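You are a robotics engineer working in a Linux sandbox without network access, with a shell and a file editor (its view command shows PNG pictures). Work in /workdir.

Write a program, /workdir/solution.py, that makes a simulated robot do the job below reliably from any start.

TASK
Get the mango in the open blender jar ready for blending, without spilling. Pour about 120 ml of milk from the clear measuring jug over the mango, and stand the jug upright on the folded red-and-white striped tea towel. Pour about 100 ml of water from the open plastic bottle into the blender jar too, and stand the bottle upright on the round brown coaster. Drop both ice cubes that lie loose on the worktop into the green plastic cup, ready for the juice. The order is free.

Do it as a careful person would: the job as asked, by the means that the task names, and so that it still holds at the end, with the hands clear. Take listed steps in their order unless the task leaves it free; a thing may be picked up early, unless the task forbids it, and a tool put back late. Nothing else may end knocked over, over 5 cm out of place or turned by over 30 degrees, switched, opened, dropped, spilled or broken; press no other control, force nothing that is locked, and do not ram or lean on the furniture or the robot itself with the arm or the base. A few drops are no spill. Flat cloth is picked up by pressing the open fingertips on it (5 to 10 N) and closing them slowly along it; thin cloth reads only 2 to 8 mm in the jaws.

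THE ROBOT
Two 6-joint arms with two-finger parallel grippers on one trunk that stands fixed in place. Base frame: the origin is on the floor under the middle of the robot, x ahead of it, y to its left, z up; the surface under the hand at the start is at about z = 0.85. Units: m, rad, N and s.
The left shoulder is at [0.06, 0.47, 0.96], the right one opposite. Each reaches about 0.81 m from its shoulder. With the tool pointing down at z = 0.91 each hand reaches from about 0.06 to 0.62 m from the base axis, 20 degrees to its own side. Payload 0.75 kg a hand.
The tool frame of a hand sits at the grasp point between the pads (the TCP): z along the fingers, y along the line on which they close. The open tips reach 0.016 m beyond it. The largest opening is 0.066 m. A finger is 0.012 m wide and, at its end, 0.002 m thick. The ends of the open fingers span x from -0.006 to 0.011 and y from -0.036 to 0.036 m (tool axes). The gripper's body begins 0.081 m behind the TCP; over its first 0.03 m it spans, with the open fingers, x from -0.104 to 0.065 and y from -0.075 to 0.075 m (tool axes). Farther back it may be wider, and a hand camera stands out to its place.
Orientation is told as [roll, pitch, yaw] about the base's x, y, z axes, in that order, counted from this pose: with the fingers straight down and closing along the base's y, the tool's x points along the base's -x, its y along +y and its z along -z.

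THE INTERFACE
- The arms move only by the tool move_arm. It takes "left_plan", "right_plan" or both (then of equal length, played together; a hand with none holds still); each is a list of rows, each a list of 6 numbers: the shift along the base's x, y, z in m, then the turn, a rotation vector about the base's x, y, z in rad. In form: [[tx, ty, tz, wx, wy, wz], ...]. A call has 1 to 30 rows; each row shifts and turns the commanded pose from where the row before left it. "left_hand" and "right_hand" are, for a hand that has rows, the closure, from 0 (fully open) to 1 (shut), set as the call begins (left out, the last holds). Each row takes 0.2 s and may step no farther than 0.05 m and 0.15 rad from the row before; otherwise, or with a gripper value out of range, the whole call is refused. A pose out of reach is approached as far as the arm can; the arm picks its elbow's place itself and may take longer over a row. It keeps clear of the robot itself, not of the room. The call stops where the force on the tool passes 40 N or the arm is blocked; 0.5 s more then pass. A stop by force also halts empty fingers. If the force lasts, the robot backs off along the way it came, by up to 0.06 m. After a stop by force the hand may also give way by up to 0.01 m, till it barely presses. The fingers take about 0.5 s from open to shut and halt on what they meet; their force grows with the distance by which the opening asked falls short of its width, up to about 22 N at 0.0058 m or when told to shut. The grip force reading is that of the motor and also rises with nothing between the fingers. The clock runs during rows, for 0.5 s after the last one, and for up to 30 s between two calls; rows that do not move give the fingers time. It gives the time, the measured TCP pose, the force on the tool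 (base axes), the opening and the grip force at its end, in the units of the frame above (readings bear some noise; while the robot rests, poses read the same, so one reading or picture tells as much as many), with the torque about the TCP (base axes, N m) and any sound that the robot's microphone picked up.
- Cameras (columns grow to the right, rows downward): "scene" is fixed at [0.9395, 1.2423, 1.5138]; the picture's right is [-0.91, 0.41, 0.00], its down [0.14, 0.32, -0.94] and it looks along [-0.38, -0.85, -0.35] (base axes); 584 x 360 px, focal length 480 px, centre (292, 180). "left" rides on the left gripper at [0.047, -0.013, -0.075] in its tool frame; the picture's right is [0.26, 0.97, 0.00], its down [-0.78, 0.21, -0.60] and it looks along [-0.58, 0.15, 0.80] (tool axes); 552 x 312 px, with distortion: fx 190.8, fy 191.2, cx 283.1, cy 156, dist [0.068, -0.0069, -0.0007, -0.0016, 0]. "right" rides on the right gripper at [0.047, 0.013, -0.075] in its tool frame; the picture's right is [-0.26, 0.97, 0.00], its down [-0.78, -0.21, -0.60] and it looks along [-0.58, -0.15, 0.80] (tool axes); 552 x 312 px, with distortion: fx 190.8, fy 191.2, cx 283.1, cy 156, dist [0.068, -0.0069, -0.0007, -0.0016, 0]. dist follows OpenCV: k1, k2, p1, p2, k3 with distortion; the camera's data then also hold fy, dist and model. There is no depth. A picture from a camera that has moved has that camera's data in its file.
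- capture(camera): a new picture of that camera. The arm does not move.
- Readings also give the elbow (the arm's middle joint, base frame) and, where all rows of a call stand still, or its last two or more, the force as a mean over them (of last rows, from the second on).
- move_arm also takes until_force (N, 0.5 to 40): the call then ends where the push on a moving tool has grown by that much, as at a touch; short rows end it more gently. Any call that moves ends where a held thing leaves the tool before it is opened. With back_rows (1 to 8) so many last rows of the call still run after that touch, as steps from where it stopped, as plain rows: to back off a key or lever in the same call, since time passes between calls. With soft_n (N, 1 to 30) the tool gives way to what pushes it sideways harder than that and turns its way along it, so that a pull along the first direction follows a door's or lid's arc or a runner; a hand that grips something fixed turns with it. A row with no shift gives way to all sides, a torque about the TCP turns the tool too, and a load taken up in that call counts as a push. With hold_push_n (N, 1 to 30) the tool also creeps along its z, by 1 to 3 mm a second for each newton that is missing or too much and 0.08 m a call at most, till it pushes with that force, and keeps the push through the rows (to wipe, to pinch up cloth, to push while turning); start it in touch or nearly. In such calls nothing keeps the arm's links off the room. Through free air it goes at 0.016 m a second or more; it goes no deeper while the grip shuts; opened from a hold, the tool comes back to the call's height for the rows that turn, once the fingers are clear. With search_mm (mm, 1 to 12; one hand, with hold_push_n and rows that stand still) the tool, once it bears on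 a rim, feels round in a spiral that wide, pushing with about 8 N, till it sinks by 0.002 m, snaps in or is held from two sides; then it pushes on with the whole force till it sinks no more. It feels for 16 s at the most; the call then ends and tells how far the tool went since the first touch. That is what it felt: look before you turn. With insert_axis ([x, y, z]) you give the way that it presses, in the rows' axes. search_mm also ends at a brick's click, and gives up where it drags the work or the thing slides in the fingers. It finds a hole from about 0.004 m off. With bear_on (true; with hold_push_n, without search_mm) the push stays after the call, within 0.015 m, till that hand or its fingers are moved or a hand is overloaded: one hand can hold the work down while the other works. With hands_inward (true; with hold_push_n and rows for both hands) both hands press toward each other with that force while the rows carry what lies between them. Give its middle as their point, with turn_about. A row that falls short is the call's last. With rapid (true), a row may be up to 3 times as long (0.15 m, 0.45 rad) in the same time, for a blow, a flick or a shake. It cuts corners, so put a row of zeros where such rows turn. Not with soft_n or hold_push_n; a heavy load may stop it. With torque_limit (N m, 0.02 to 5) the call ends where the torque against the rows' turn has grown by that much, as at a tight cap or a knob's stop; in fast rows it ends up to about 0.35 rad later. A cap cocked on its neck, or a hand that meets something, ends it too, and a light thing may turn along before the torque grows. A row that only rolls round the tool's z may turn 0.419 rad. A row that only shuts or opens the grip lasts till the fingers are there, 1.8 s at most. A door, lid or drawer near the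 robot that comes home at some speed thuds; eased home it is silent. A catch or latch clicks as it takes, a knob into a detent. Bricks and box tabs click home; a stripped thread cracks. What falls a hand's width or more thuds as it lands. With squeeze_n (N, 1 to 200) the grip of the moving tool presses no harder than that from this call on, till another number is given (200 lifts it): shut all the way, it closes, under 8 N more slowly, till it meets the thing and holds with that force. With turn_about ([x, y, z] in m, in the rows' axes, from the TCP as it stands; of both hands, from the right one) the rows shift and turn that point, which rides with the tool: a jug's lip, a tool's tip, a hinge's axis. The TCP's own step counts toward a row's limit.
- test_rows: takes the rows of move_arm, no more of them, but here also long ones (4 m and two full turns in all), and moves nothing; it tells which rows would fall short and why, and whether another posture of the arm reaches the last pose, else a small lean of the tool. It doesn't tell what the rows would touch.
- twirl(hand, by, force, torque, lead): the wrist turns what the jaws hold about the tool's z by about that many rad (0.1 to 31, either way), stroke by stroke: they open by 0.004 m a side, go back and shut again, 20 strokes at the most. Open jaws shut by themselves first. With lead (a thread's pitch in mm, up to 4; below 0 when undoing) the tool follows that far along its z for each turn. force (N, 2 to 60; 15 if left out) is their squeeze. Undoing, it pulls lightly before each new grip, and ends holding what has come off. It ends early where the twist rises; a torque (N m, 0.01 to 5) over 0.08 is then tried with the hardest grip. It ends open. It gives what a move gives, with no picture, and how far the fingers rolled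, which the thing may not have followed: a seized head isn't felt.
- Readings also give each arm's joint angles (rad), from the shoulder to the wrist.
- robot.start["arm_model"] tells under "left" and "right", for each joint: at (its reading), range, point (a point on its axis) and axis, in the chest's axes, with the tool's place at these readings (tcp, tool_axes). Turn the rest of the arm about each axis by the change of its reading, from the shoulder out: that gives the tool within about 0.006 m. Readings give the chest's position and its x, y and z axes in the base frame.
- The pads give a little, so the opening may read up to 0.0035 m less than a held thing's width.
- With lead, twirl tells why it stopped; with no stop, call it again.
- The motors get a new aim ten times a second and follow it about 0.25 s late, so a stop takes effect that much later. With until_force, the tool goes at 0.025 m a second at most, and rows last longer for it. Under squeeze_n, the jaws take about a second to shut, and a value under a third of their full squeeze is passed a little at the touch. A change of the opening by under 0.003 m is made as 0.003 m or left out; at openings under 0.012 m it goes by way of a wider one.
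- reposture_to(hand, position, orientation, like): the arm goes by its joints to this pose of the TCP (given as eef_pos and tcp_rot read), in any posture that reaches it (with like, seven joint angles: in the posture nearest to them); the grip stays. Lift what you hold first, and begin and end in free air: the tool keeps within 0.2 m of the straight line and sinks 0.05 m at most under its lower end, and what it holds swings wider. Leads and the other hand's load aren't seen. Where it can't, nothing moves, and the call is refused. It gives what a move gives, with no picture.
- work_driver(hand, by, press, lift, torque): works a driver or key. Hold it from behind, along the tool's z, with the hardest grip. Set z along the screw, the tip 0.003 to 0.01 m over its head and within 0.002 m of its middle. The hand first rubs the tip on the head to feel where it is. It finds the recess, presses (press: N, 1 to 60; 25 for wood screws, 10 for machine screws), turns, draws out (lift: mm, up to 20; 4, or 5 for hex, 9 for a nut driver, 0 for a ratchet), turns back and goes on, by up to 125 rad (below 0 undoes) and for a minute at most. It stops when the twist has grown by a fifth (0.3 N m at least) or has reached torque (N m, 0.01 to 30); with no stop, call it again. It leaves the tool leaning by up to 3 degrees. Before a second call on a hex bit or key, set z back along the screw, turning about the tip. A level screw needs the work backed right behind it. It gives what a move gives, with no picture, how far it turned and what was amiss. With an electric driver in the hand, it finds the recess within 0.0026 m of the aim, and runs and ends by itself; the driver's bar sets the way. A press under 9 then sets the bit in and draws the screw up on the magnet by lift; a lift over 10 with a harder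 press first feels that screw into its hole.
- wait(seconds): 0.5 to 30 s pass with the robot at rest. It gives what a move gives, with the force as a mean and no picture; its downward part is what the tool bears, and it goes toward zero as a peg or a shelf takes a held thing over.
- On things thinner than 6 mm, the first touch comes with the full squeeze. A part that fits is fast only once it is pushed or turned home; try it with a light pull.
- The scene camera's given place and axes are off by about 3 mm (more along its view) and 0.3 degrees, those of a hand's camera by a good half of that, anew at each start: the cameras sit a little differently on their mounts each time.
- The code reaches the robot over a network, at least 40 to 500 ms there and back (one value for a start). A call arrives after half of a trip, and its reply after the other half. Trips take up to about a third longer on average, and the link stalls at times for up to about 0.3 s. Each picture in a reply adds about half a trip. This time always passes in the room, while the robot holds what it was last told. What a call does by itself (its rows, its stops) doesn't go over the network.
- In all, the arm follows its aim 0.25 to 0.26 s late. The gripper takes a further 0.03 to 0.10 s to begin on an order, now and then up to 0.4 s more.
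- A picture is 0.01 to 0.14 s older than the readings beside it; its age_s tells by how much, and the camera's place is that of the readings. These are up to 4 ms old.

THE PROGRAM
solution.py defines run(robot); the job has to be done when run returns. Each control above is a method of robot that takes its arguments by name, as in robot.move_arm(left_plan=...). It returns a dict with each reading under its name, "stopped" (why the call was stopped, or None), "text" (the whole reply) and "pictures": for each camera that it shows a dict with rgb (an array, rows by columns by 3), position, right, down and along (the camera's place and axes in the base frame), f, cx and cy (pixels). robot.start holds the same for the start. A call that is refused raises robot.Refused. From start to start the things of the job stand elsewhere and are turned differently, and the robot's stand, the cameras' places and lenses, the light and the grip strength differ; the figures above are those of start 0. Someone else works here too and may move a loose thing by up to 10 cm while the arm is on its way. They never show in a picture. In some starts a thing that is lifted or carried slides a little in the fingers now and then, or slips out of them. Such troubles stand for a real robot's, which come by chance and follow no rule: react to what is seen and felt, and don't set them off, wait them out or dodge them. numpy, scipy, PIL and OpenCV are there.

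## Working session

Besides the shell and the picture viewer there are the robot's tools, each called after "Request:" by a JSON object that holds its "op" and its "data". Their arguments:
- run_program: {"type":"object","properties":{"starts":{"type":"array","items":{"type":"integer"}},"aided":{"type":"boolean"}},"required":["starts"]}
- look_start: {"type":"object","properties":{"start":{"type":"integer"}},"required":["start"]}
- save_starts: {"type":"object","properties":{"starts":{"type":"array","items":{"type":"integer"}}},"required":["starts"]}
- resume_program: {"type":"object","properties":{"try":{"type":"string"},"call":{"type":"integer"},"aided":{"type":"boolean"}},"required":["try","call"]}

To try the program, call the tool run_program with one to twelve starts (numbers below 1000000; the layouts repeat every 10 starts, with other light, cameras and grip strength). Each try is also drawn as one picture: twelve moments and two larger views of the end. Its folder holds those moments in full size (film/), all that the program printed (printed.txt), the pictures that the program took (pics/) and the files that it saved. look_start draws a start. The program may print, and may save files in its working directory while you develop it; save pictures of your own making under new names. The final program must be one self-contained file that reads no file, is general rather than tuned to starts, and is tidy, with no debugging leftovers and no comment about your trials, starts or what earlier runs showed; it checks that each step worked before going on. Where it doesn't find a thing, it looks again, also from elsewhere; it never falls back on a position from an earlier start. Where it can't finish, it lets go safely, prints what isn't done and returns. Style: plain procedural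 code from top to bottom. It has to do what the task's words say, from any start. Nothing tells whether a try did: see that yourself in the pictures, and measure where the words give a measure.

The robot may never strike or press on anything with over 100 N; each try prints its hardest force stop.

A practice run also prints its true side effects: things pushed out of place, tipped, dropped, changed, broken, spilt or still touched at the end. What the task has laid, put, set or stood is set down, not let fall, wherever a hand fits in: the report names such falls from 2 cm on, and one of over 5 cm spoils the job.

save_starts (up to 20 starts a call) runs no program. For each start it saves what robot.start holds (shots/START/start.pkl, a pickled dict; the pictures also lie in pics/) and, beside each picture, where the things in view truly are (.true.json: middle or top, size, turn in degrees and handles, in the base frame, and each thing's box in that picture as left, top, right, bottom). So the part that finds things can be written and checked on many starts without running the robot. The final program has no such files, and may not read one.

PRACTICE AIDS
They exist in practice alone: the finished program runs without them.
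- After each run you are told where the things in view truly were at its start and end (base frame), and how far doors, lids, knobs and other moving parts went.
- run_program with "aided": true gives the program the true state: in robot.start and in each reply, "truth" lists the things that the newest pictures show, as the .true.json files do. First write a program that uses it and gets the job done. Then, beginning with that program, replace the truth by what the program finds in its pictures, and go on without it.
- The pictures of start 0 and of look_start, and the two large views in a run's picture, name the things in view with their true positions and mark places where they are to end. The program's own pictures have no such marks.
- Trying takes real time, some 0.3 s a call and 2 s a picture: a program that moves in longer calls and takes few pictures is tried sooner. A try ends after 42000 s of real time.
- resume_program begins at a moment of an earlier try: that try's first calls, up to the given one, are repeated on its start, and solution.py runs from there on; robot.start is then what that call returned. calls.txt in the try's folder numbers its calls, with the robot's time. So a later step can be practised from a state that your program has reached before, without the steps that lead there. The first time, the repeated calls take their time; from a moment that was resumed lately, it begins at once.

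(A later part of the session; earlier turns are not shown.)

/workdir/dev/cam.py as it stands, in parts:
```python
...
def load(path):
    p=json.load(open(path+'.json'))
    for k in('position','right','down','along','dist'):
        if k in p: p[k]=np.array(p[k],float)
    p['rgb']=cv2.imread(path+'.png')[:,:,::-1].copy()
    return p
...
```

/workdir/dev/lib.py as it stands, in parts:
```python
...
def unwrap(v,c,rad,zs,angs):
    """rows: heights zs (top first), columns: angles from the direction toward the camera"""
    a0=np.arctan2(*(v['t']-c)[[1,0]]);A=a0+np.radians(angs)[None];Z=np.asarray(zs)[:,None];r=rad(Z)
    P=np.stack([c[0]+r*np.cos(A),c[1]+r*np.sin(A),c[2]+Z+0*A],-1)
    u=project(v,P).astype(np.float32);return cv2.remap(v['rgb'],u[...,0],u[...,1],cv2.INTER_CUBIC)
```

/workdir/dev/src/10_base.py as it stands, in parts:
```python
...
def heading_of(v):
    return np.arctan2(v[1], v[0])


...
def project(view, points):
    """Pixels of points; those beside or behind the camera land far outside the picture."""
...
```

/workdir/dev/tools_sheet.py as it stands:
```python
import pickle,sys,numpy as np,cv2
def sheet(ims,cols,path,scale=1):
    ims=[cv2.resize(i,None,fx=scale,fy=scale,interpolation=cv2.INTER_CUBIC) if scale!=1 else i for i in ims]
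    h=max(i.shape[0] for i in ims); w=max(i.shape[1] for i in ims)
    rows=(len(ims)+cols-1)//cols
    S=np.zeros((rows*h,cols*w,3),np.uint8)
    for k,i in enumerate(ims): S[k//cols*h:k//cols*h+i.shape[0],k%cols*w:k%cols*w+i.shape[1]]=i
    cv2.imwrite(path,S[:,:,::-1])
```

```bash
cd /workdir; cat dev/lib.py dev/fake.py; cat runs/015_start7/printed.txt | cut -c1-170 | sed -n 1,75p
```

```text
import glob,pickle,sys,time
for f in sorted(glob.glob('/workdir/dev/src/*.py')): exec(compile(open(f).read(),f,'exec'))
from tools_sheet import sheet
np.set_printoptions(suppress=True,linewidth=200,precision=4)
def load_survey(path):
    D=pickle.load(open(path,'rb'))
    for h in arms: arms[h].clear(); set_up_arm(D['start'],h)
    views=[];T={}
    for l in D['log']:
        arms[l['h']]['q']=read_joints(l['r'],l['h']);views.append(make_view(l['pic'],l['h']))
        for t in l['truth'] or []: T[(t['name'],tuple(t['centre']))]=t
    return D,views,list(T.values())
def truth(T,n): return [t for t in T if t['name']==n]
def ortho(v,o,a,b,ra,rb,mm=4,grid=10):
    s=np.arange(ra[0],ra[1],1/mm);t=np.arange(rb[1],rb[0],-1/mm)
    P=np.array(o)+s[None,:,None]*.001*np.array(a)+t[:,None,None]*.001*np.array(b)
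    u=project(v,P).astype(np.float32);im=cv2.remap(v['rgb'],u[...,0],u[...,1],cv2.INTER_CUBIC).copy()
    if grid:
      for x in range(-300,300,grid):
        for y in range(-300,300,grid):
            if ra[0]<=x<ra[1] and rb[0]<y<=rb[1]:
                c=(int((x-ra[0])*mm),int((rb[1]-y)*mm));cv2.circle(im,c,2 if x%50==0 and y%50==0 else 1,(255,0,255),-1)
                if x==(ra[0]//grid+1)*grid and y%20==0: cv2.putText(im,str(y),c,0,.4,(200,0,0))
                if y==(rb[0]//grid+1)*grid and x%20==0: cv2.putText(im,str(x),c,0,.4,(200,0,0))
    return im
def unwrap(v,c,rad,zs,angs):
    """rows: heights zs (top first), columns: angles from the direction toward the camera"""
    a0=np.arctan2(*(v['t']-c)[[1,0]]);A=a0+np.radians(angs)[None];Z=np.asarray(zs)[:,None];r=rad(Z)
    P=np.stack([c[0]+r*np.cos(A),c[1]+r*np.sin(A),c[2]+Z+0*A],-1)
    u=project(v,P).astype(np.float32);return cv2.remap(v['rgb'],u[...,0],u[...,1],cv2.INTER_CUBIC)
import sys,pickle,numpy as np,importlib.util,os
s=int(sys.argv[1]);sp=importlib.util.spec_from_file_location('sol','/workdir/solution.py');S=importlib.util.module_from_spec(sp);sp.loader.exec_module(S)
from scipy.spatial.transform import Rotation as Ro
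os.chdir('/workdir/tmp')
class Fake:
    class Refused(Exception):pass
    def __init__(self):
        self.start=pickle.load(open(f'/workdir/shots/{s}/start.pkl','rb'));self.start['truth']=pickle.load(open('/workdir/dev/layouts.pkl','rb'))[1][s%10]
        self.r=dict(self.start);self.q={h:S.read_joints(self.r,h) for h in S.arms};self.rows=0
    def move_arm(self,**k):
        for h in S.arms:
            p,R=S.forward(h,self.q[h])[:2]
            if h+'_hand' in k:self.r[h+'_grip_width']=max(.066*(1-k[h+'_hand']),.009 if h=="right" else .0566 if k.get("squeeze_n",99)>12 else .022)
            for row in k.get(h+'_plan',[]):
                assert np.linalg.norm(row[:3])<=.05 and np.linalg.norm(row[3:])<=.15,row
                p=p+row[:3];R=S.turn(row[3:])@R;self.q[h]=S.inverse(h,p,R,self.q[h]);self.rows+=1
            self.r[h+'_eef_pos']=p;self.r[h+'_tcp_rot']=Ro.from_matrix(R@S.HAND_DOWN.T).as_euler('xyz');self.r[h+'_joint angles']=np.insert(self.q[h],2,0)
        self.r['stopped']=None;return dict(self.r)
    def reposture_to(self,hand,position,orientation,like):
        self.q[hand]=np.delete(like,2);self.r[hand+'_eef_pos']=position;self.r[hand+'_tcp_rot']=orientation;self.r[hand+'_joint angles']=like;self.hops=getattr(self,'hops',0)+1;return dict(self.r)
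    def capture(self,camera): return dict(self.r)
    def wait(self,seconds): return dict(self.r)
S.show=S.snap=lambda *a:0;import time;t0=time.time()
f=Fake();S.run(f);print('rows',f.rows,'hops',f.hops,'time',time.time()-t0)
bottle grasp 0.0932039422164056 0.062497595185186376 [ 0.2411  0.1909  2.3464 -1.5815 -1.1495  0.6493]
18.2 at [([0.34, 0.222, 0.956], -134.0, 0, array([-23.,   1., -17.]))] w 0.066 gf 0.0 F [2.6, -0.2, 5.3] 
20.5 grip [([0.342, 0.222, 0.956], -134.0, 0, array([-23.,   4., -17.]))] w 0.0565 gf 32.7 F [-2.1, -2.8, 4.6] 
23.4 lift [([0.342, 0.223, 0.989], -133.0, 3, array([-23.,   4., -17.]))] w 0.0565 gf 32.5 F [0.7, -1.0, -13.8] 
pour [290.      43.8226] 0.42562405792062885 0.02127068040369104 [ 0.9627  0.3742  1.204  -1.224   1.3854  1.3209] [ 0.9747  0.4873  1.2815 -1.5645  1.6721  0.1597]
watch 1.8216701363859513 0.03924300407612218 [ 0.3916 -0.0279  1.021 ] [ 1.1089  0.2208  1.8113  1.6613 -0.5259 -1.4004]
44.1 tilt [([0.49, 0.162, 1.127], 12.0, 83, array([-22.,   1., -18.]))] w 0.0561 gf 31.5 F [2.6, -3.9, -5.1] 
49.6 83.0 84.10 [([0.489, 0.165, 1.13], 13.0, 84, array([-22.,   2., -18.]))] w 0.0561 gf 31.4 F [10.6, -16.2, -4.8] 
55.2 84.0 84.08 [([0.488, 0.168, 1.137], 13.0, 84, array([-22.,   2., -18.]))] w 0.0561 gf 31.4 F [11.3, -16.4, -3.9] 
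60.8 85.0 84.81 [([0.487, 0.169, 1.136], 14.0, 85, array([-22.,   2., -18.]))] w 0.0561 gf 31.3 F [9.5, -12.1, -4.7] 
66.3 86.0 85.81 [([0.487, 0.169, 1.137], 15.0, 86, array([-22.,   2., -18.]))] w 0.0561 gf 31.5 F [7.7, -8.8, -4.7] 
71.9 87.0 86.63 [([0.486, 0.168, 1.135], 16.0, 86, array([-22.,   2., -18.]))] w 0.0561 gf 31.3 F [9.8, -16.6, -2.5] 
77.6 88.0 88.18 [([0.486, 0.167, 1.138], 17.0, 88, array([-22.,   2., -18.]))] w 0.0561 gf 30.8 F [4.0, -3.5, -4.7] 
83.0 89.0 88.68 [([0.486, 0.167, 1.139], 17.0, 89, array([-22.,   2., -18.]))] w 0.0561 gf 30.9 F [-0.7, 0.4, -5.1] 
88.8 90.0 89.51 [([0.486, 0.167, 1.14], 18.0, 89, array([-22.,   2., -18.]))] w 0.056 gf 31.0 F [0.6, -2.4, -4.2] 
94.6 91.0 90.95 [([0.486, 0.168, 1.142], 19.0, 91, array([-21.,   2., -18.]))] w 0.056 gf 30.8 F [-6.1, 11.0, -6.1] 
100.2 92.0 91.64 [([0.486, 0.167, 1.144], 20.0, 91, array([-22.,   2., -18.]))] w 0.056 gf 30.9 F [-8.4, 10.2, -6.0] 
106.1 93.0 92.59 [([0.486, 0.167, 1.146], 21.0, 92, array([-21.,   2., -18.]))] w 0.056 gf 31.2 F [-5.1, 7.4, -3.0] 
111.9 94.0 94.24 [([0.487, 0.166, 1.146], 22.0, 94, array([-22.,   2., -18.]))] w 0.0559 gf 30.6 F [-8.6, 10.9, -3.5] 
117.3 95.0 94.85 [([0.487, 0.166, 1.148], 23.0, 95, array([-21.,   3., -18.]))] w 0.0559 gf 30.9 F [-8.3, 11.8, -1.3] 
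123.0 96.0 95.91 [([0.488, 0.165, 1.149], 24.0, 96, array([-21.,   3., -18.]))] w 0.0559 gf 30.2 F [-10.6, 15.2, -3.8] 
128.5 97.0 97.05 [([0.488, 0.164, 1.15], 25.0, 97, array([-22.,   2., -18.]))] w 0.0558 gf 30.9 F [-9.5, 17.3, -2.3] 
134.1 98.0 98.07 [([0.488, 0.164, 1.15], 26.0, 98, array([-21.,   3., -18.]))] w 0.0558 gf 30.7 F [2.7, -5.5, 3.6] 
139.7 99.0 99.23 [([0.488, 0.164, 1.149], 27.0, 99, array([-21.,   1., -18.]))] w 0.0558 gf 29.9 F [-1.9, 2.7, -0.6] 
151.4 back [([0.484, 0.143, 1.161], -17.0, 14, array([-20.,  -1., -30.]))] w 0.0534 gf 29.3 F [0.5, -4.2, -7.0] 
place 0.090878392099173 0.03599999999999989 [-0.3342  0.0114  2.2735 -1.7625 -1.254   0.9036]
176.5 down 19.2 [([0.405, 0.422, 0.982], -103.0, 3, array([-17.,   2., -36.]))] w 0.052 gf 32.1 F [-0.3, 1.7, 3.8] 
177.7 down 16.1 [([0.405, 0.422, 0.978], -103.0, 3, array([-16.,   1., -36.]))] w 0.052 gf 31.7 F [0.4, 1.8, 5.6] 
179.0 down 12.7 [([0.405, 0.421, 0.975], -104.0, 3, array([-17.,   1., -35.]))] w 0.052 gf 32.2 F [1.7, 0.9, 4.6] 
180.3 down 8.1 [([0.404, 0.421, 0.97], -104.0, 3, array([-16.,   2., -35.]))] w 0.052 gf 31.6 F [1.8, 0.8, 4.9] 
181.6 down 4.4 [([0.405, 0.421, 0.966], -103.0, 3, array([-16.,   2., -35.]))] w 0.052 gf 31.5 F [1.0, 0.9, 5.3] 
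182.9 down 1.5 [([0.404, 0.421, 0.964], -103.0, 3, array([-17.,   2., -36.]))] w 0.052 gf 31.7 F [1.4, 2.2, 5.2] 
184.2 down 1.3 [([0.405, 0.421, 0.964], -103.0, 3, array([-17.,   1., -35.]))] w 0.052 gf 31.8 F [-0.4, 0.0, 11.1] 
185.5 down 1.0 [([0.408, 0.42, 0.963], -102.0, 2, array([-17.,   2., -34.]))] w 0.052 gf 31.6 F [-2.3, -1.9, 17.5] 
186.7 down 1.0 [([0.408, 0.419, 0.963], -102.0, 1, array([-18.,   1., -34.]))] w 0.052 gf 31.3 F [-1.8, -3.5, 22.2] 
189.4 open [([0.411, 0.419, 0.962], -102.0, 0, array([-17.,   3., -32.]))] w 0.0659 gf 0.0 F [-1.4, -0.3, 0.5] 
192.1 away [([0.405, 0.426, 0.962], -83.0, 0, array([-35.,   4.,  13.]))] w 0.066 gf 0.2 F [4.2, 0.1, -9.4] 
jug grasp 0.4039962677556076 0.07149759518518606 [ 1.1176 -0.0008  2.5859  0.6096 -0.7322 -0.3276]
215.1 at [([0.352, -0.216, 0.922], 130.0, 0, array([ 14., -82.,   5.]))] w 0.038 gf 0.1 F [-5.1, -10.8, 6.3] 
217.3 grip [([0.352, -0.216, 0.923], 130.0, 0, array([ 12., -82.,   5.]))] w 0.0086 gf 33.2 F [-3.4, -9.7, 2.1] 
220.4 lift [([0.353, -0.217, 0.95], 130.0, 5, array([ 18., -81.,   8.]))] w 0.0086 gf 32.8 F [0.2, 0.9, -17.1] 
pour [340.  20.] 1.4081063118838961 0.017269884023449755 [ 1.0002  0.2467  1.4741  1.2962  0.6219 -1.2664] [ 0.6654  0.4805  1.1127  2.006   0.9638 -0.3691]
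watch 1.6507710001589135 0.026840180224472564 [0.4926 0.1549 1.0138] [ 0.3735  0.247   1.7997 -1.723  -0.757   1.3291]
239.2 tilt [([0.404, 0.06, 1.146], -168.0, 57, array([ 21., -77.,  -2.]))] w 0.0062 gf 33.0 F [-16.4, -14.8, -9.0] 
244.4 56.0 56.26 [([0.401, 0.06, 1.148], -166.0, 59, array([ 21., -76.,  -2.]))] w 0.0062 gf 33.4 F [4.7, 6.7, 2.9] 
250.3 58.0 57.95 [([0.4, 0.059, 1.148], -164.0, 60, array([ 20., -77.,  -2.]))] w 0.0062 gf 33.1 F [6.3, 7.0, 2.7] 
256.4 60.0 60.24 [([0.401, 0.056, 1.15], -162.0, 62, array([ 21., -76.,  -2.]))] w 0.0062 gf 32.9 F [-6.6, -4.7, -4.7] 
262.4 62.0 61.63 [([0.401, 0.055, 1.154], -161.0, 64, array([ 21., -76.,  -2.]))] w 0.0062 gf 32.8 F [-16.7, -14.6, -9.1] 
268.6 64.0 64.30 [([0.402, 0.056, 1.155], -158.0, 66, array([ 21., -77.,  -3.]))] w 0.0062 gf 33.0 F [-12.9, -11.3, -4.8] 
274.3 66.0 65.72 [([0.405, 0.056, 1.154], -156.0, 68, array([ 20., -78.,  -2.]))] w 0.0062 gf 32.3 F [-11.1, -8.4, -5.7] 
280.6 68.0 68.24 [([0.406, 0.055, 1.154], -153.0, 70, array([ 21., -77.,  -2.]))] w 0.0062 gf 33.1 F [-13.7, -10.7, -5.6] 
286.6 70.0 70.02 [([0.408, 0.055, 1.158], -149.0, 72, array([ 20., -77.,  -3.]))] w 0.0062 gf 33.5 F [-10.7, -8.3, -4.5] 
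292.6 72.0 71.71 [([0.411, 0.053, 1.157], -147.0, 74, array([ 20., -77.,  -3.]))] w 0.0062 gf 33.4 F [-13.9, -10.9, -6.0] 
298.7 74.0 74.01 [([0.411, 0.053, 1.16], -143.0, 76, array([ 20., -77.,  -2.]))] w 0.0062 gf 33.2 F [-15.8, -12.3, -7.3] 
304.7 76.0 76.04 [([0.414, 0.053, 1.161], -138.0, 78, array([ 21., -76.,  -2.]))] w 0.006 gf 33.2 F [-17.5, -13.3, -7.3] 
310.6 78.0 78.07 [([0.415, 0.053, 1.164], -134.0, 80, array([ 20., -76.,  -2.]))] w 0.006 gf 33.6 F [-8.5, -7.6, -3.4] 
316.6 80.0 79.91 [([0.418, 0.051, 1.166], -129.0, 82, array([ 21., -75.,  -1.]))] w 0.006 gf 32.8 F [-17.5, -13.6, -6.8] 
322.5 82.0 82.07 [([0.418, 0.05, 1.172], -124.0, 84, array([ 20., -75.,  -2.]))] w 0.006 gf 33.0 F [-17.3, -14.0, -8.1] 
328.5 84.0 83.91 [([0.423, 0.049, 1.175], -119.0, 86, array([ 21., -77.,  -2.]))] w 0.006 gf 33.2 F [-8.8, -8.3, -2.5] 
334.4 86.0 85.85 [([0.424, 0.049, 1.175], -114.0, 88, array([ 21., -77.,  -2.]))] w 0.006 gf 33.3 F [-18.0, -13.0, -7.0] 
346.3 back [([0.361, 0.079, 1.084], -178.0, 14, array([ 19., -80.,  -2.]))] w 0.006 gf 33.2 F [11.8, 15.2, -0.3] 
place 0.07875512671371365 0.04000000000000012 [ 0.3261  0.4278  1.6086 -1.5472 -0.6704  1.2484]
371.2 down 33.4 [([0.648, -0.214, 0.964], 150.0, 1, array([ 18., -83.,  -2.]))] w 0.006 gf 32.7 F [3.3, 0.9, 4.7] 
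372.5 down 28.6 [([0.649, -0.214, 0.96], 150.0, 1, array([ 17., -83.,  -2.]))] w 0.006 gf 33.2 F [3.3, 1.0, 4.5] 
373.9 down 24.8 [([0.648, -0.214, 0.956], 150.0, 1, array([ 18., -83.,  -2.]))] w 0.006 gf 33.5 F [3.5, 0.8, 4.2] 
375.2 down 20.1 [([0.648, -0.215, 0.951], 150.0, 2, array([ 18., -83.,  -2.]))] w 0.006 gf 33.5 F [2.4, 0.3, 4.3] 
376.5 down 16.3 [([0.648, -0.215, 0.947], 150.0, 1, array([ 18., -83.,  -2.]))] w 0.006 gf 33.0 F [2.4, 0.8, 3.4] 
377.8 down 12.4 [([0.648, -0.214, 0.943], 150.0, 1, array([ 18., -83.,  -2.]))] w 0.006 gf 32.5 F [2.8, 0.7, 4.8] 
379.1 down 9.8 [([0.649, -0.214, 0.941], 150.0, 1, array([ 18., -83.,  -2.]))] w 0.006 gf 32.7 F [3.0, 0.6, 5.0] 
380.3 down 7.2 [([0.648, -0.214, 0.94], 150.0, 1, array([ 17., -83.,  -2.]))] w 0.006 gf 33.4 F [3.0, 1.2, 5.6] 
381.6 down 5.7 [([0.649, -0.214, 0.939], 150.0, 0, array([ 17., -84.,  -2.]))] w 0.006 gf 32.9 F [-0.4, -1.1, 7.1] 
384.3 open [([0.649, -0.214, 0.939], 150.0, 0, array([ 17., -83.,  -2.]))] w 0.038 gf 0.1 F [1.9, 1.6, 0.9] 
386.9 away [([0.649, -0.214, 0.939], 150.0, 0, array([ -7., -86.,  48.]))] w 0.038 gf 0.1 F [17.1, 6.4, -6.5] 
ice 0 grasp 0.34668878718527707 0.0314019237886469 [ 0.8024  0.344   1.8752  0.5384  0.5266 -0.9568]
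411.4 at [([0.359, 0.084, 0.861], 13.0, 0, array([2., 0., 8.]))] w 0.0449 gf 0.0 F [-8.5, 7.9, 4.1] 
```

```bash
cd /workdir/dev; cat tools_sheet.py; cat > /tmp/a1.py <<'E'
exec(open('/workdir/dev/lib.py').read())
L=pickle.load(open('/workdir/runs/015_start7/log.pkl','rb'))
print([(i,v['tag'],v['hand']) for i,v in enumerate(L)])
sel=[v for v in L if v['tag'] in('pour0','bottle 88.0','bottle 93.0','bottle late','jug 68.0','jug late')]
ims=[cv2.resize(v['rgb'][::-1,::-1],None,fx=1.3,fy=1.3,interpolation=cv2.INTER_CUBIC) for v in sel[:6]]
im=np.vstack([np.hstack(ims[i:i+2]) for i in (0,2,4)])
cv2.imwrite('/workdir/tmp/a.png',im[...,::-1])
E
python3 /tmp/a1.py
```

```text
import pickle,sys,numpy as np,cv2
def sheet(ims,cols,path,scale=1):
    ims=[cv2.resize(i,None,fx=scale,fy=scale,interpolation=cv2.INTER_CUBIC) if scale!=1 else i for i in ims]
    h=max(i.shape[0] for i in ims); w=max(i.shape[1] for i in ims)
    rows=(len(ims)+cols-1)//cols
    S=np.zeros((rows*h,cols*w,3),np.uint8)
    for k,i in enumerate(ims): S[k//cols*h:k//cols*h+i.shape[0],k%cols*w:k%cols*w+i.shape[1]]=i
    cv2.imwrite(path,S[:,:,::-1])Traceback (most recent call last):
  File "/tmp/a1.py", line 1, in <module>
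    exec(open('/workdir/dev/lib.py').read())
    ~~~~^^^^^^^^^^^^^^^^^^^^^^^^^^^^^^^^^^^^
  File "<string>", line 3, in <module>
ModuleNotFoundError: No module named 'tools_sheet'
```

View /workdir/tmp/a.png

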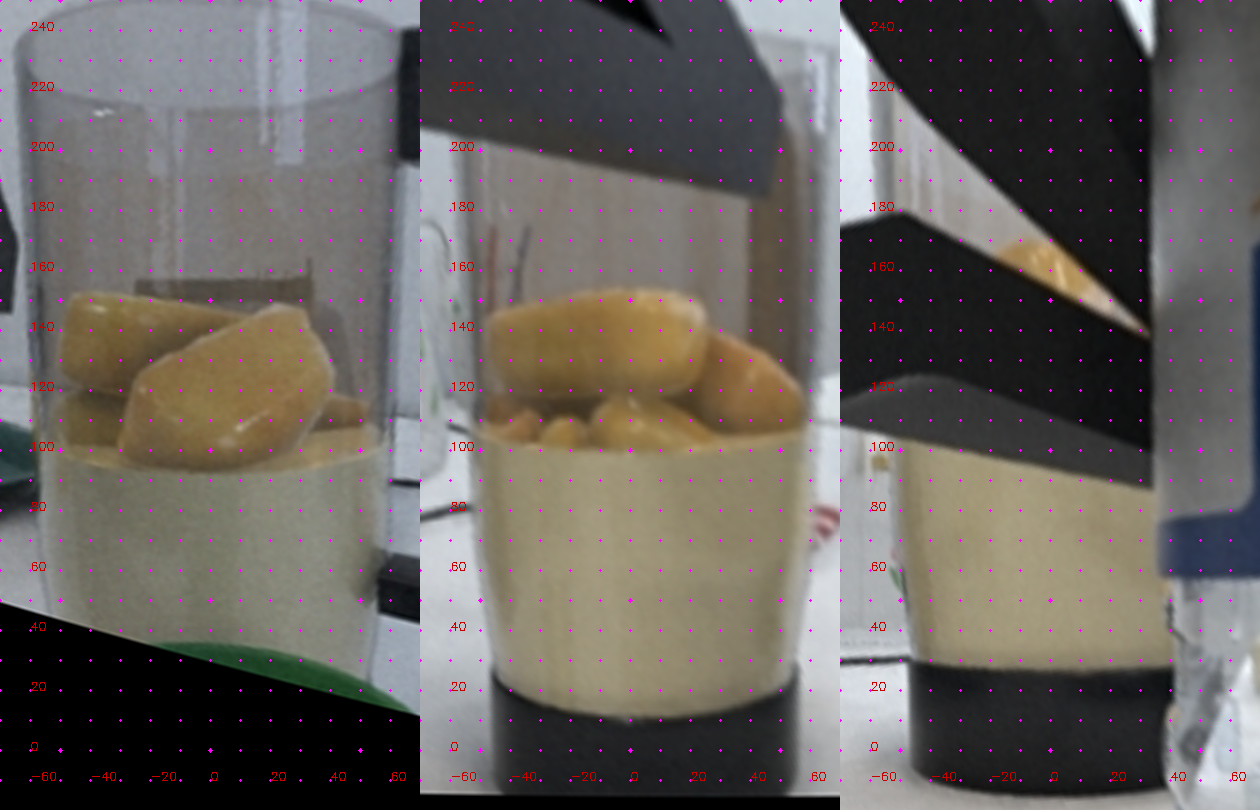

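```bash
cd /workdir/dev; sed -i 's/^import glob,pickle,sys,time$/import glob,pickle,sys,time\nsys.path.insert(0,"\/workdir\/dev")/' lib.py; python3 /tmp/a1.py
```

```text
[(0, 'pre bottle', 'left'), (1, 'at bottle', 'left'), (2, 'grip bottle', 'left'), (3, 'lift bottle', 'left'), (4, 'pour0', 'right'), (5, 'held bottle', 'left'), (6, 'bottle 83.0', 'right'), (7, 'bottle 84.0', 'right'), (8, 'bottle 85.0', 'right'), (9, 'bottle 86.0', 'right'), (10, 'bottle 87.0', 'right'), (11, 'bottle 88.0', 'right'), (12, 'bottle 89.0', 'right'), (13, 'bottle 90.0', 'right'), (14, 'bottle 91.0', 'right'), (15, 'bottle 92.0', 'right'), (16, 'bottle 93.0', 'right'), (17, 'bottle 94.0', 'right'), (18, 'bottle 95.0', 'right'), (19, 'bottle 96.0', 'right'), (20, 'bottle 97.0', 'right'), (21, 'bottle 98.0', 'right'), (22, 'bottle 99.0', 'right'), (23, 'bottle late', 'right'), (24, 'pour1', 'right'), (25, 'held bottle', 'left'), (26, 'over coaster', 'left'), (27, 'placed bottle', 'left'), (28, 'pre jug', 'right'), (29, 'at jug', 'right'), (30, 'grip jug', 'right'), (31, 'lift jug', 'right'), (32, 'pour0', 'left'), (33, 'held jug', 'right'), (34, 'jug 56.0', 'left'), (35, 'jug 58.0', 'left'), (36, 'jug 60.0', 'left'), (37, 'jug 62.0', 'left'), (38, 'jug 64.0', 'left'), (39, 'jug 66.0', 'left'), (40, 'jug 68.0', 'left'), (41, 'jug 70.0', 'left'), (42, 'jug 72.0', 'left'), (43, 'jug 74.0', 'left'), (44, 'jug 76.0', 'left'), (45, 'jug 78.0', 'left'), (46, 'jug 80.0', 'left'), (47, 'jug 82.0', 'left'), (48, 'jug 84.0', 'left'), (49, 'jug 86.0', 'left'), (50, 'jug late', 'left'), (51, 'pour1', 'left'), (52, 'held jug', 'right'), (53, 'over towel', 'right'), (54, 'placed jug', 'right'), (55, 'pre ice 0', 'left'), (56, 'at ice 0', 'left'), (57, 'grip ice 0', 'left'), (58, 'lift ice 0', 'left'), (59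, 'over cup', 'left'), (60, 'dropped', 'left'), (61, 'pre ice 1', 'left'), (62, 'at ice 1', 'left'), (63, 'grip ice 1', 'left'), (64, 'lift ice 1', 'left'), (65, 'over cup', 'left'), (66, 'dropped', 'left')]
```

View /workdir/tmp/a.png

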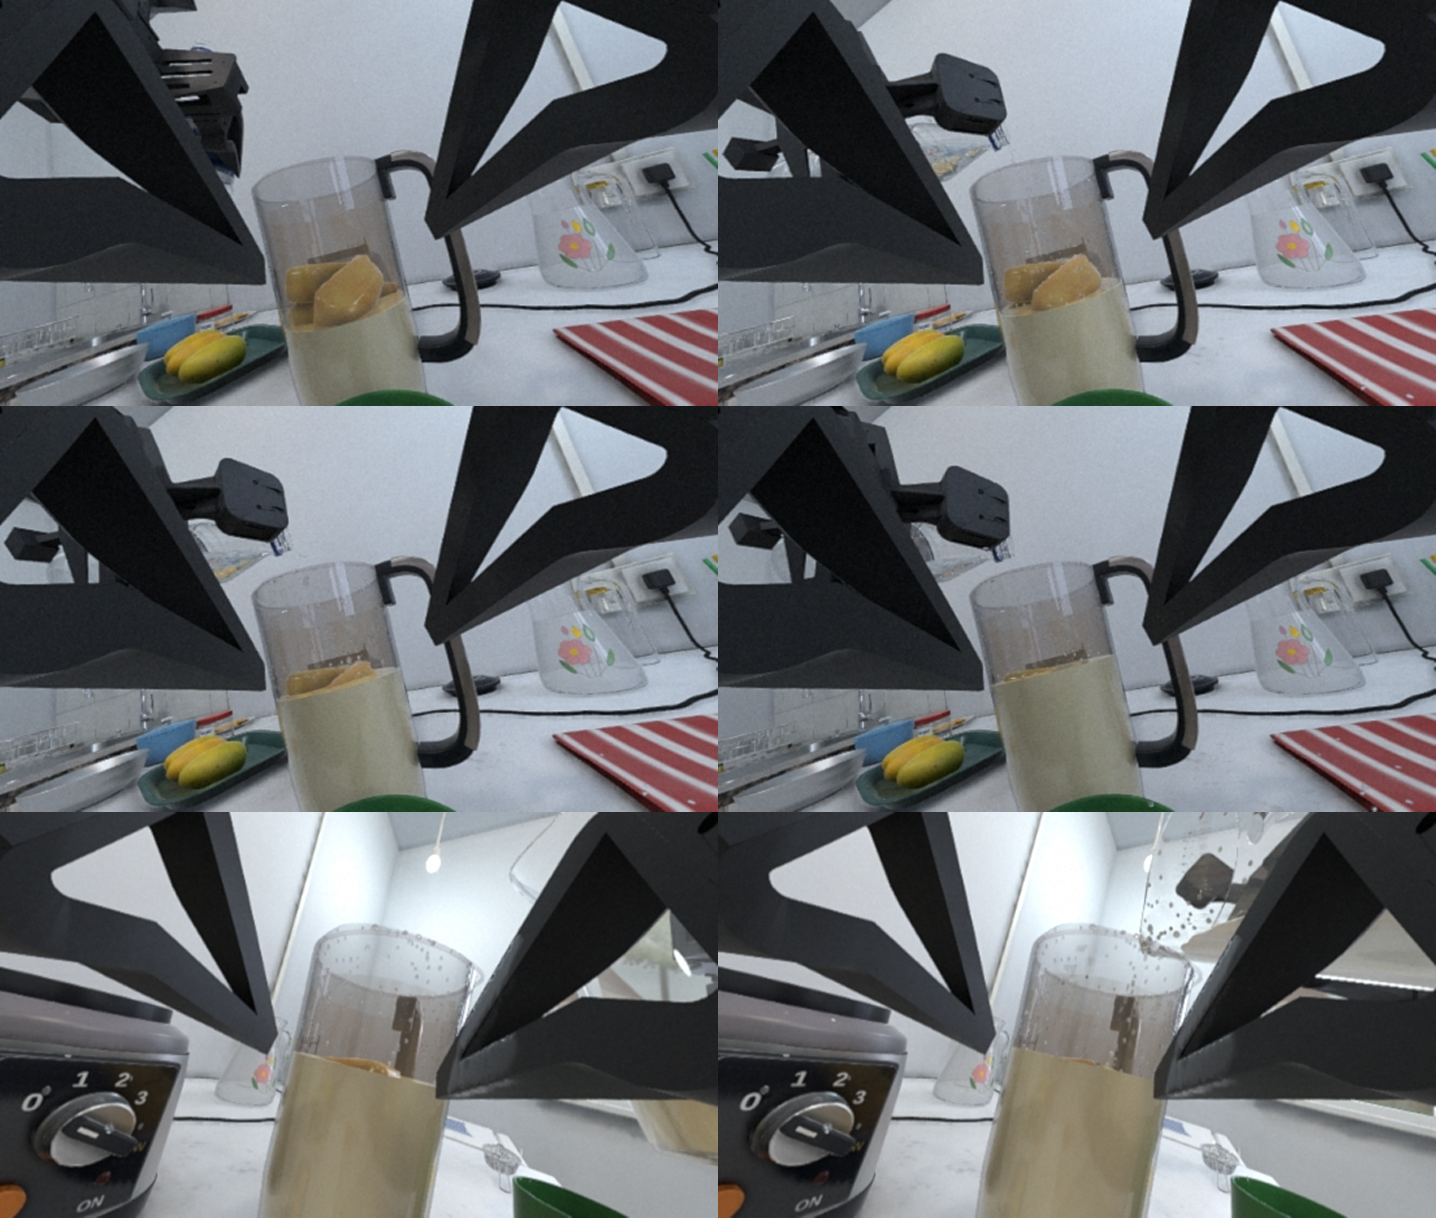

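```bash
cd /workdir/dev; cat > /tmp/a2.py <<'E'
exec(open('/workdir/dev/lib.py').read())
c=np.array([.53,.052,.85])
rad=lambda z:np.interp(z,[.035,.105,.226],[.046,.053,.0585])
zs=np.arange(.20,.06,-.0005);ang=np.arange(-70,70.1,1.5)
out=[]
for run,tags in (('015',('pour0','bottle 85.0','bottle 87.0','bottle 89.0','bottle 91.0','bottle 93.0','bottle 96.0','bottle late','jug 64.0','jug 68.0','jug 74.0','jug late')),):
    L=pickle.load(open(f'/workdir/runs/{run}_start7/log.pkl','rb'))
    for v in L:
        if v['tag'] in tags:
            im=unwrap(v,c,rad,zs,ang).copy()
            for z in range(70,200,10):
                y=int((.2-z/1000)/.0005);im[y,:5]=(255,0,0)
            out.append(im)
sheet(out,7,'/workdir/tmp/a.png',2)
E
python3 /tmp/a2.py
```

```text
(no output)
```

View /workdir/tmp/a.png

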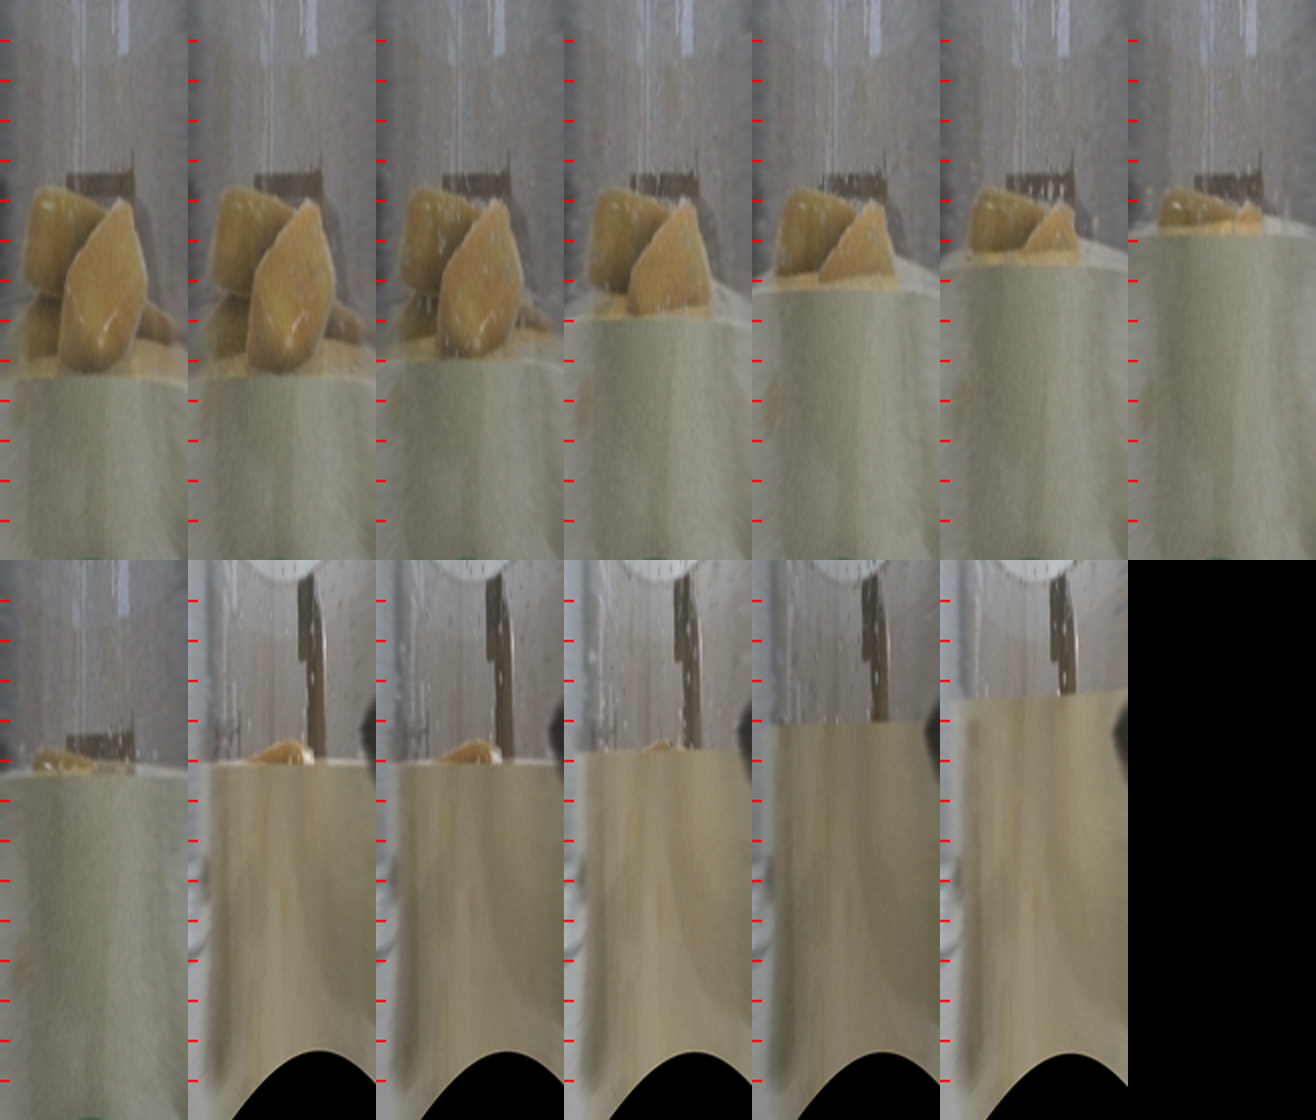

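```bash
cd /workdir/dev; cat > /tmp/a3.py <<'E'
exec(open('/workdir/dev/lib.py').read())
LIQ=np.array([[.035,.046],[.105,.053],[.226,.0585]])
def sample(view,points,image=None):
    u=project(view,points).astype(np.float32)
    return cv2.remap(view['rgb'].astype(np.float32) if image is None else image,u[...,0],u[...,1],cv2.INTER_LINEAR,borderValue=(np.nan,)*3)
def jar_level(view,at,dbg=False):
    z=np.arange(.08,.2,.00025);a=np.linspace(-.65,.65,41);toward=heading_of(view['t']-at)
    lab=cv2.cvtColor(view['rgb'].astype(np.float32)/255,cv2.COLOR_RGB2Lab)
    best=None
    for slope in np.linspace(-.004,.004,5):
        Z=z[:,None]+slope*a;r=np.interp(Z,*LIQ.T)
        wall=sample(view,at+np.stack([r*np.cos(toward+a),r*np.sin(toward+a),Z],-1),lab)
        g=ndimage.gaussian_filter(wall,(3,1,0),order=(1,0,0))*4
        e=np.nanmedian(np.linalg.norm(g,axis=2),axis=1)
        k=np.argmax(e>max(.35*np.nanmax(e),3*np.nanmedian(e[:60])));k+=np.argmax(e[k:k+10])
        if best is None or e[k]>best[0]: best=(e[k],z[k]+.00025*.5*(e[k-1]-e[k+1])/(e[k-1]-2*e[k]+e[k+1]),slope,np.nanmedian(e[:60]),np.nanmax(e))
    return best
if __name__=='__main__':
  c=np.array([.53,.052,.85])
  for run in('008','012','015'):
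    L=pickle.load(open(f'/workdir/runs/{run}_start7/log.pkl','rb'))
    print(run,len(L))
    for v in L:
        if v['hand'] and (v['tag'].startswith(('bottle ','jug ','pour')) or run=='008'):
            b=jar_level(v,c);print(v['tag'],v['hand'],'%.1f'%(b[1]*1000),np.round([b[0],b[2]*1000,b[3],b[4]],1),end=' | ')
    print()
E
python3 /tmp/a3.py 2>&1 | grep -v Warn
```

```text
  e=np.nanmedian(np.linalg.norm(g,axis=2),axis=1)
  k=np.argmax(e>max(.35*np.nanmax(e),3*np.nanmedian(e[:60])));k+=np.argmax(e[k:k+10])
  if best is None or e[k]>best[0]: best=(e[k],z[k]+.00025*.5*(e[k-1]-e[k+1])/(e[k-1]-2*e[k]+e[k+1]),slope,np.nanmedian(e[:60]),np.nanmax(e))
008 30
 right 110.4 [ 1.5 -4.   0.3  2.5] |  right 106.5 [6.4 2.  0.5 6.4] |  right 95.4 [4.1 0.  0.4 4.8] |  right 108.8 [2.4 4.  0.4 2.4] |  right 110.6 [ 2.8 -4.   0.4  2.8] |  right 105.8 [ 5.  -2.   0.3  5. ] |  left 106.7 [ 2.4 -4.   0.1  3.2] | th0 left 105.9 [ 3.2 -4.   0.1  3.2] | th40 left 105.4 [ 3.1 -4.   0.1  3.3] | th62 left 106.2 [ 2.  -4.   0.1  2.2] |  left 107.9 [ 2.  -4.   0.1  2.3] | th68 left 121.6 [ 1.4 -2.   0.1  2.1] |  left 123.3 [ 1.3 -2.   0.1  2. ] | th71 left 126.2 [1.6 0.  0.1 1.9] |  left 128.0 [1.7 0.  0.1 2. ] | th74 left 116.9 [ 1.5 -2.   0.1  1.9] |  left 132.3 [1.7 2.  0.1 1.9] | th77 left 132.2 [1.7 0.  0.1 1.7] |  left 133.8 [1.7 2.  0.1 1.7] | th80 left 134.1 [1.6 2.  0.1 1.9] |  left 135.4 [1.4 0.  0.1 1.7] | th40 left 134.9 [1.4 0.  0.1 1.8] | th0 left 135.9 [1.9 0.  0.1 2. ] |  right nan [nan -4. nan nan] | 
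012 20
pour0 right 106.8 [ 4.5 -2.   0.3  6.2] | bottle 68.0 right 107.2 [4.4 2.  0.3 5.4] | bottle 70.0 right 106.7 [ 4.5 -2.   0.3  6.1] | bottle 72.0 right 106.6 [ 4.4 -2.   0.3  6.1] | bottle 74.0 right 107.1 [4.9 2.  0.3 5.8] | bottle 76.0 right 106.7 [ 4.4 -2.   0.3  6. ] | bottle 78.0 right 106.1 [4.7 0.  0.3 6.2] | bottle 80.0 right 106.2 [4.5 0.  0.3 6. ] | bottle 82.0 right 107.2 [4.5 2.  0.3 5.2] | bottle 84.0 right 107.2 [4.6 2.  0.3 5.4] | bottle 86.0 right 109.3 [5.1 2.  0.3 5.1] | bottle 88.0 right 119.5 [4.2 2.  0.3 5.2] | bottle late right 120.9 [4.3 4.  0.3 4.9] | pour1 right 122.4 [4.2 4.  0.3 4.8] | 
015 67
pour0 right 106.1 [4.6 0.  0.3 5.8] | bottle 83.0 right 106.0 [4.8 0.  0.3 6.3] | bottle 84.0 right 106.0 [4.6 0.  0.3 6. ] | bottle 85.0 right 106.3 [4.6 0.  0.3 5.7] | bottle 86.0 right 107.9 [5.2 2.  0.3 5.8] | bottle 87.0 right 110.8 [4.8 2.  0.3 5. ] | bottle 88.0 right 118.3 [4.7 2.  0.3 5.6] | bottle 89.0 right 122.2 [4.7 4.  0.3 5. ] | bottle 90.0 right 125.6 [4.5 2.  0.3 4.8] | bottle 91.0 right 129.2 [ 4.2 -4.   0.3  6.9] | bottle 92.0 right 130.6 [4.3 0.  0.3 5.4] | bottle 93.0 right 133.8 [4.7 0.  0.3 5.7] | bottle 94.0 right 137.7 [4.8 0.  0.3 5.8] | bottle 95.0 right 139.4 [4.5 0.  0.3 5.8] | bottle 96.0 right 141.5 [4.8 0.  0.3 5.4] | bottle 97.0 right 146.1 [4.2 4.  0.3 4.7] | bottle 98.0 right 150.9 [ 6.8 -4.   0.3  6.8] | bottle 99.0 right 146.1 [3.5 0.  0.3 5.6] | bottle late right 146.4 [3.4 0.  0.3 5.5] | pour1 right 147.7 [3.7 4.  0.3 4.9] | pour0 left 149.6 [5.2 2.  0.2 5.2] | jug 56.0 left 149.5 [5.8 2.  0.2 5.8] | jug 58.0 left 149.5 [5.5 2.  0.2 5.5] | jug 60.0 left 149.5 [5.9 2.  0.2 5.9] | jug 62.0 left 149.5 [5.8 2.  0.2 5.8] | jug 64.0 left 149.7 [5.1 2.  0.2 5.1] | jug 66.0 left 149.8 [5.7 2.  0.2 5.7] | jug 68.0 left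 153.0 [4.  0.  0.2 4. ] | jug 70.0 left 154.8 [3.7 0.  0.2 3.7] | jug 72.0 left 156.9 [3.5 0.  0.2 3.5] | jug 74.0 left 159.3 [3.2 0.  0.2 3.2] | jug 76.0 left 161.1 [3.6 0.  0.2 3.6] | jug 78.0 left 163.2 [3.6 0.  0.2 3.6] | jug 80.0 left 164.2 [3.4 0.  0.2 3.4] | jug 82.0 left 165.6 [3.4 0.  0.2 3.4] | jug 84.0 left 166.3 [3.5 0.  0.2 3.5] | jug 86.0 left 166.2 [3.5 0.  0.2 3.5] | jug late left 166.1 [3.5 0.  0.2 3.5] | pour1 left 166.1 [3.5 2.  0.2 3.5] | 
```

```bash
cd /workdir/dev; cat > /tmp/a3.py <<'E'
exec(open('/workdir/dev/lib.py').read())
import warnings;warnings.simplefilter('ignore')
LIQ=np.array([[.035,.046],[.105,.053],[.226,.0585]])
def sample(view,points,image=None):
    u=project(view,points).astype(np.float32)
    return cv2.remap(view['rgb'].astype(np.float32) if image is None else image,u[...,0],u[...,1],cv2.INTER_LINEAR,borderValue=(np.nan,)*3)
def jar_level(view,at,dbg=False):
    z=np.arange(.08,.2,.00025);a=heading_of(view['t']-at)+np.linspace(-.6,.6,41)
    lab=cv2.cvtColor(view['rgb'].astype(np.float32)/255,cv2.COLOR_RGB2Lab)
    r=np.interp(z,*LIQ.T)[:,None]
    wall=sample(view,at+np.stack([r*np.cos(a),r*np.sin(a),z[:,None]+0*a],-1),lab)
    wall=ndimage.gaussian_filter(wall,(1,1,0))
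    below=ndimage.uniform_filter1d(np.nan_to_num(wall),24,axis=0)
    D=np.linalg.norm(wall[24:]-below[:-24],axis=2);z=z[24:]
    P=np.nanmedian(D,axis=1)
    k=np.argmax(P>max(.3*np.nanmax(P),3.5*np.nanmedian(P[:40])))
    top=P[k:k+10].max();k0=k-8+np.argmax(P[k-8:k+10]>top/2)
    return np.interp(top/2,P[k0-1:k0+1],z[k0-1:k0+1]),top,np.nanmedian(P[:40]),P,z
if __name__=='__main__':
  c=np.array([.53,.052,.85])
  for run in('008','012','015'):
    L=pickle.load(open(f'/workdir/runs/{run}_start7/log.pkl','rb'))
    print(run,len(L))
    for v in L:
        if v['hand'] and (v['tag'].startswith(('bottle ','jug ','pour')) or run=='008'):
            b=jar_level(v,c);print(v['tag'].split()[-1:],'%.1f'%(b[0]*1000),'(%.0f %.1f)'%b[1:3],end=' | ')
    print()
E
python3 /tmp/a3.py 2>&1 | tr -d "[]'"; grep -n "th[0-9]" ../runs/008_start7/printed.txt | cut -c1-150 | head -20
```

```text
008 30
 112.7 (8 1.2) |  106.5 (19 3.3) |  95.1 (12 1.1) |  107.5 (6 1.4) |  110.5 (8 1.1) |  106.2 (16 1.1) |  105.5 (9 0.5) | th0 105.1 (11 0.4) | th40 105.3 (11 0.5) | th62 105.9 (8 0.5) |  107.9 (9 0.5) | th68 120.4 (5 0.5) |  122.5 (6 0.5) | th71 125.8 (7 0.5) |  127.4 (7 0.5) | th74 128.2 (7 0.6) |  129.1 (7 0.5) | th77 131.9 (7 0.5) |  132.9 (6 0.4) | th80 133.6 (6 0.5) |  134.9 (6 0.5) | th40 135.1 (6 0.4) | th0 135.1 (7 0.4) | Traceback (most recent call last):
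  File "/tmp/a3.py", line 26, in <module>
    b=jar_level(v,c);print(vtag.split()-1:,%.1f%(b0*1000),(%.0f %.1f)%b1:3,end= | )
  File "/tmp/a3.py", line 17, in jar_level
    top=Pk:k+10.max();k0=k-8+np.argmax(Pk-8:k+10>top/2)
                               ~~~~~~~~~^^^^^^^^^^^^^^^^^^^
    return _wrapfunc(a, argmax, axis=axis, out=out, **kwds)
    return bound(*args, **kwds)
ValueError: attempt to get argmax of an empty sequence
14:th0 [([0.371, 0.119, 1.148], 162.0, 7, [[0.296, 0.144, 1.165]])] intool [array([  8., -84.,  -4.])] w 0.0087 gf 33.1 F [-9.9, -27.9, -16.1] None
15:th40 [([0.371, 0.131, 1.136], 165.0, 46, [[0.32, 0.144, 1.197]])] intool [array([ 12., -84.,  10.])] w 0.0087 gf 32.3 F [8.2, 13.0, 2.9] None
16:th62 [([0.398, 0.108, 1.169], 178.0, 68, [[0.369, 0.106, 1.244]])] intool [array([  4., -78.,   2.])] w 0.0087 gf 33.0 F [-0.4, 1.9, -7.8] None
17:th68 [([0.407, 0.105, 1.163], -175.0, 74, [[0.386, 0.1, 1.24]])] intool [array([  8., -81.,   2.])] w 0.0087 gf 33.5 F [-12.7, -13.2, -8.4] None
18:th71 [([0.411, 0.101, 1.174], -169.0, 76, [[0.392, 0.092, 1.252]])] intool [array([  7., -78.,   3.])] w 0.0086 gf 32.9 F [-14.9, -14.0, -12.6] Non
19:th74 [([0.416, 0.098, 1.18], -162.0, 79, [[0.4, 0.088, 1.259]])] intool [array([  5., -73.,   2.])] w 0.0084 gf 33.2 F [3.7, 3.4, 5.6] None
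20:th77 [([0.421, 0.092, 1.173], -157.0, 81, [[0.409, 0.08, 1.252]])] intool [array([  9., -84.,  -1.])] w 0.0079 gf 32.8 F [-20.2, -18.6, -11.8] None
21:th80 [([0.424, 0.09, 1.183], -145.0, 84, [[0.415, 0.076, 1.262]])] intool [array([  8., -78.,  -1.])] w 0.0078 gf 33.3 F [-20.4, -19.3, -11.2] None
22:th40 [([0.376, 0.128, 1.124], 165.0, 45, [[0.325, 0.14, 1.185]])] intool [array([  21., -100.,   11.])] w 0.0078 gf 33.0 F [14.1, 21.0, 3.8] None
23:th0 [([0.369, 0.12, 1.156], 164.0, 5, [[0.292, 0.141, 1.17]])] intool [array([  2., -82.,  -6.])] w 0.0078 gf 33.2 F [5.1, 12.3, 2.8] None
```

```bash
cd /workdir/dev; sed -i "s/or run=='008')/or (run=='008' and v['hand']=='left'))/" /tmp/a3.py; python3 /tmp/a3.py 2>&1 | tr -d "[]'"
```

```text
008 30
 105.5 (9 0.5) | th0 105.1 (11 0.4) | th40 105.3 (11 0.5) | th62 105.9 (8 0.5) |  107.9 (9 0.5) | th68 120.4 (5 0.5) |  122.5 (6 0.5) | th71 125.8 (7 0.5) |  127.4 (7 0.5) | th74 128.2 (7 0.6) |  129.1 (7 0.5) | th77 131.9 (7 0.5) |  132.9 (6 0.4) | th80 133.6 (6 0.5) |  134.9 (6 0.5) | th40 135.1 (6 0.4) | th0 135.1 (7 0.4) | 
012 20
pour0 106.3 (14 0.8) | 68.0 106.3 (15 0.9) | 70.0 106.3 (14 0.8) | 72.0 106.3 (14 0.9) | 74.0 106.3 (16 1.0) | 76.0 106.3 (14 1.0) | 78.0 106.3 (15 0.8) | 80.0 106.4 (15 0.8) | 82.0 106.3 (14 0.9) | 84.0 106.4 (15 0.9) | 86.0 108.9 (15 0.8) | 88.0 118.4 (14 0.8) | late 120.9 (14 0.9) | pour1 121.4 (14 0.8) | 
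015 67
pour0 106.3 (14 0.9) | 83.0 106.2 (14 0.9) | 84.0 106.2 (14 0.8) | 85.0 106.4 (13 0.9) | 86.0 107.3 (15 0.9) | 87.0 110.4 (14 1.0) | 88.0 117.4 (14 0.8) | 89.0 120.7 (14 0.9) | 90.0 123.8 (14 1.0) | 91.0 127.7 (13 1.0) | 92.0 130.6 (13 0.8) | 93.0 133.7 (14 0.9) | 94.0 137.7 (14 0.9) | 95.0 139.3 (13 0.9) | 96.0 141.4 (14 0.8) | 97.0 143.9 (12 0.9) | 98.0 145.3 (9 0.8) | 99.0 146.5 (10 0.8) | late 146.3 (9 0.9) | pour1 146.4 (10 0.9) | pour0 149.1 (11 0.5) | 56.0 149.1 (13 0.6) | 58.0 149.2 (13 0.5) | 60.0 149.2 (13 0.6) | 62.0 149.2 (13 0.5) | 64.0 149.4 (12 0.5) | 66.0 149.7 (13 0.6) | 68.0 152.6 (11 0.5) | 70.0 154.7 (10 0.5) | 72.0 157.0 (10 0.6) | 74.0 159.4 (10 0.5) | 76.0 161.1 (10 0.6) | 78.0 163.0 (11 0.5) | 80.0 164.3 (10 0.5) | 82.0 165.7 (11 0.5) | 84.0 166.2 (11 0.5) | 86.0 166.1 (11 0.5) | late 166.1 (11 0.4) | pour1 166.0 (11 0.4) | 
```

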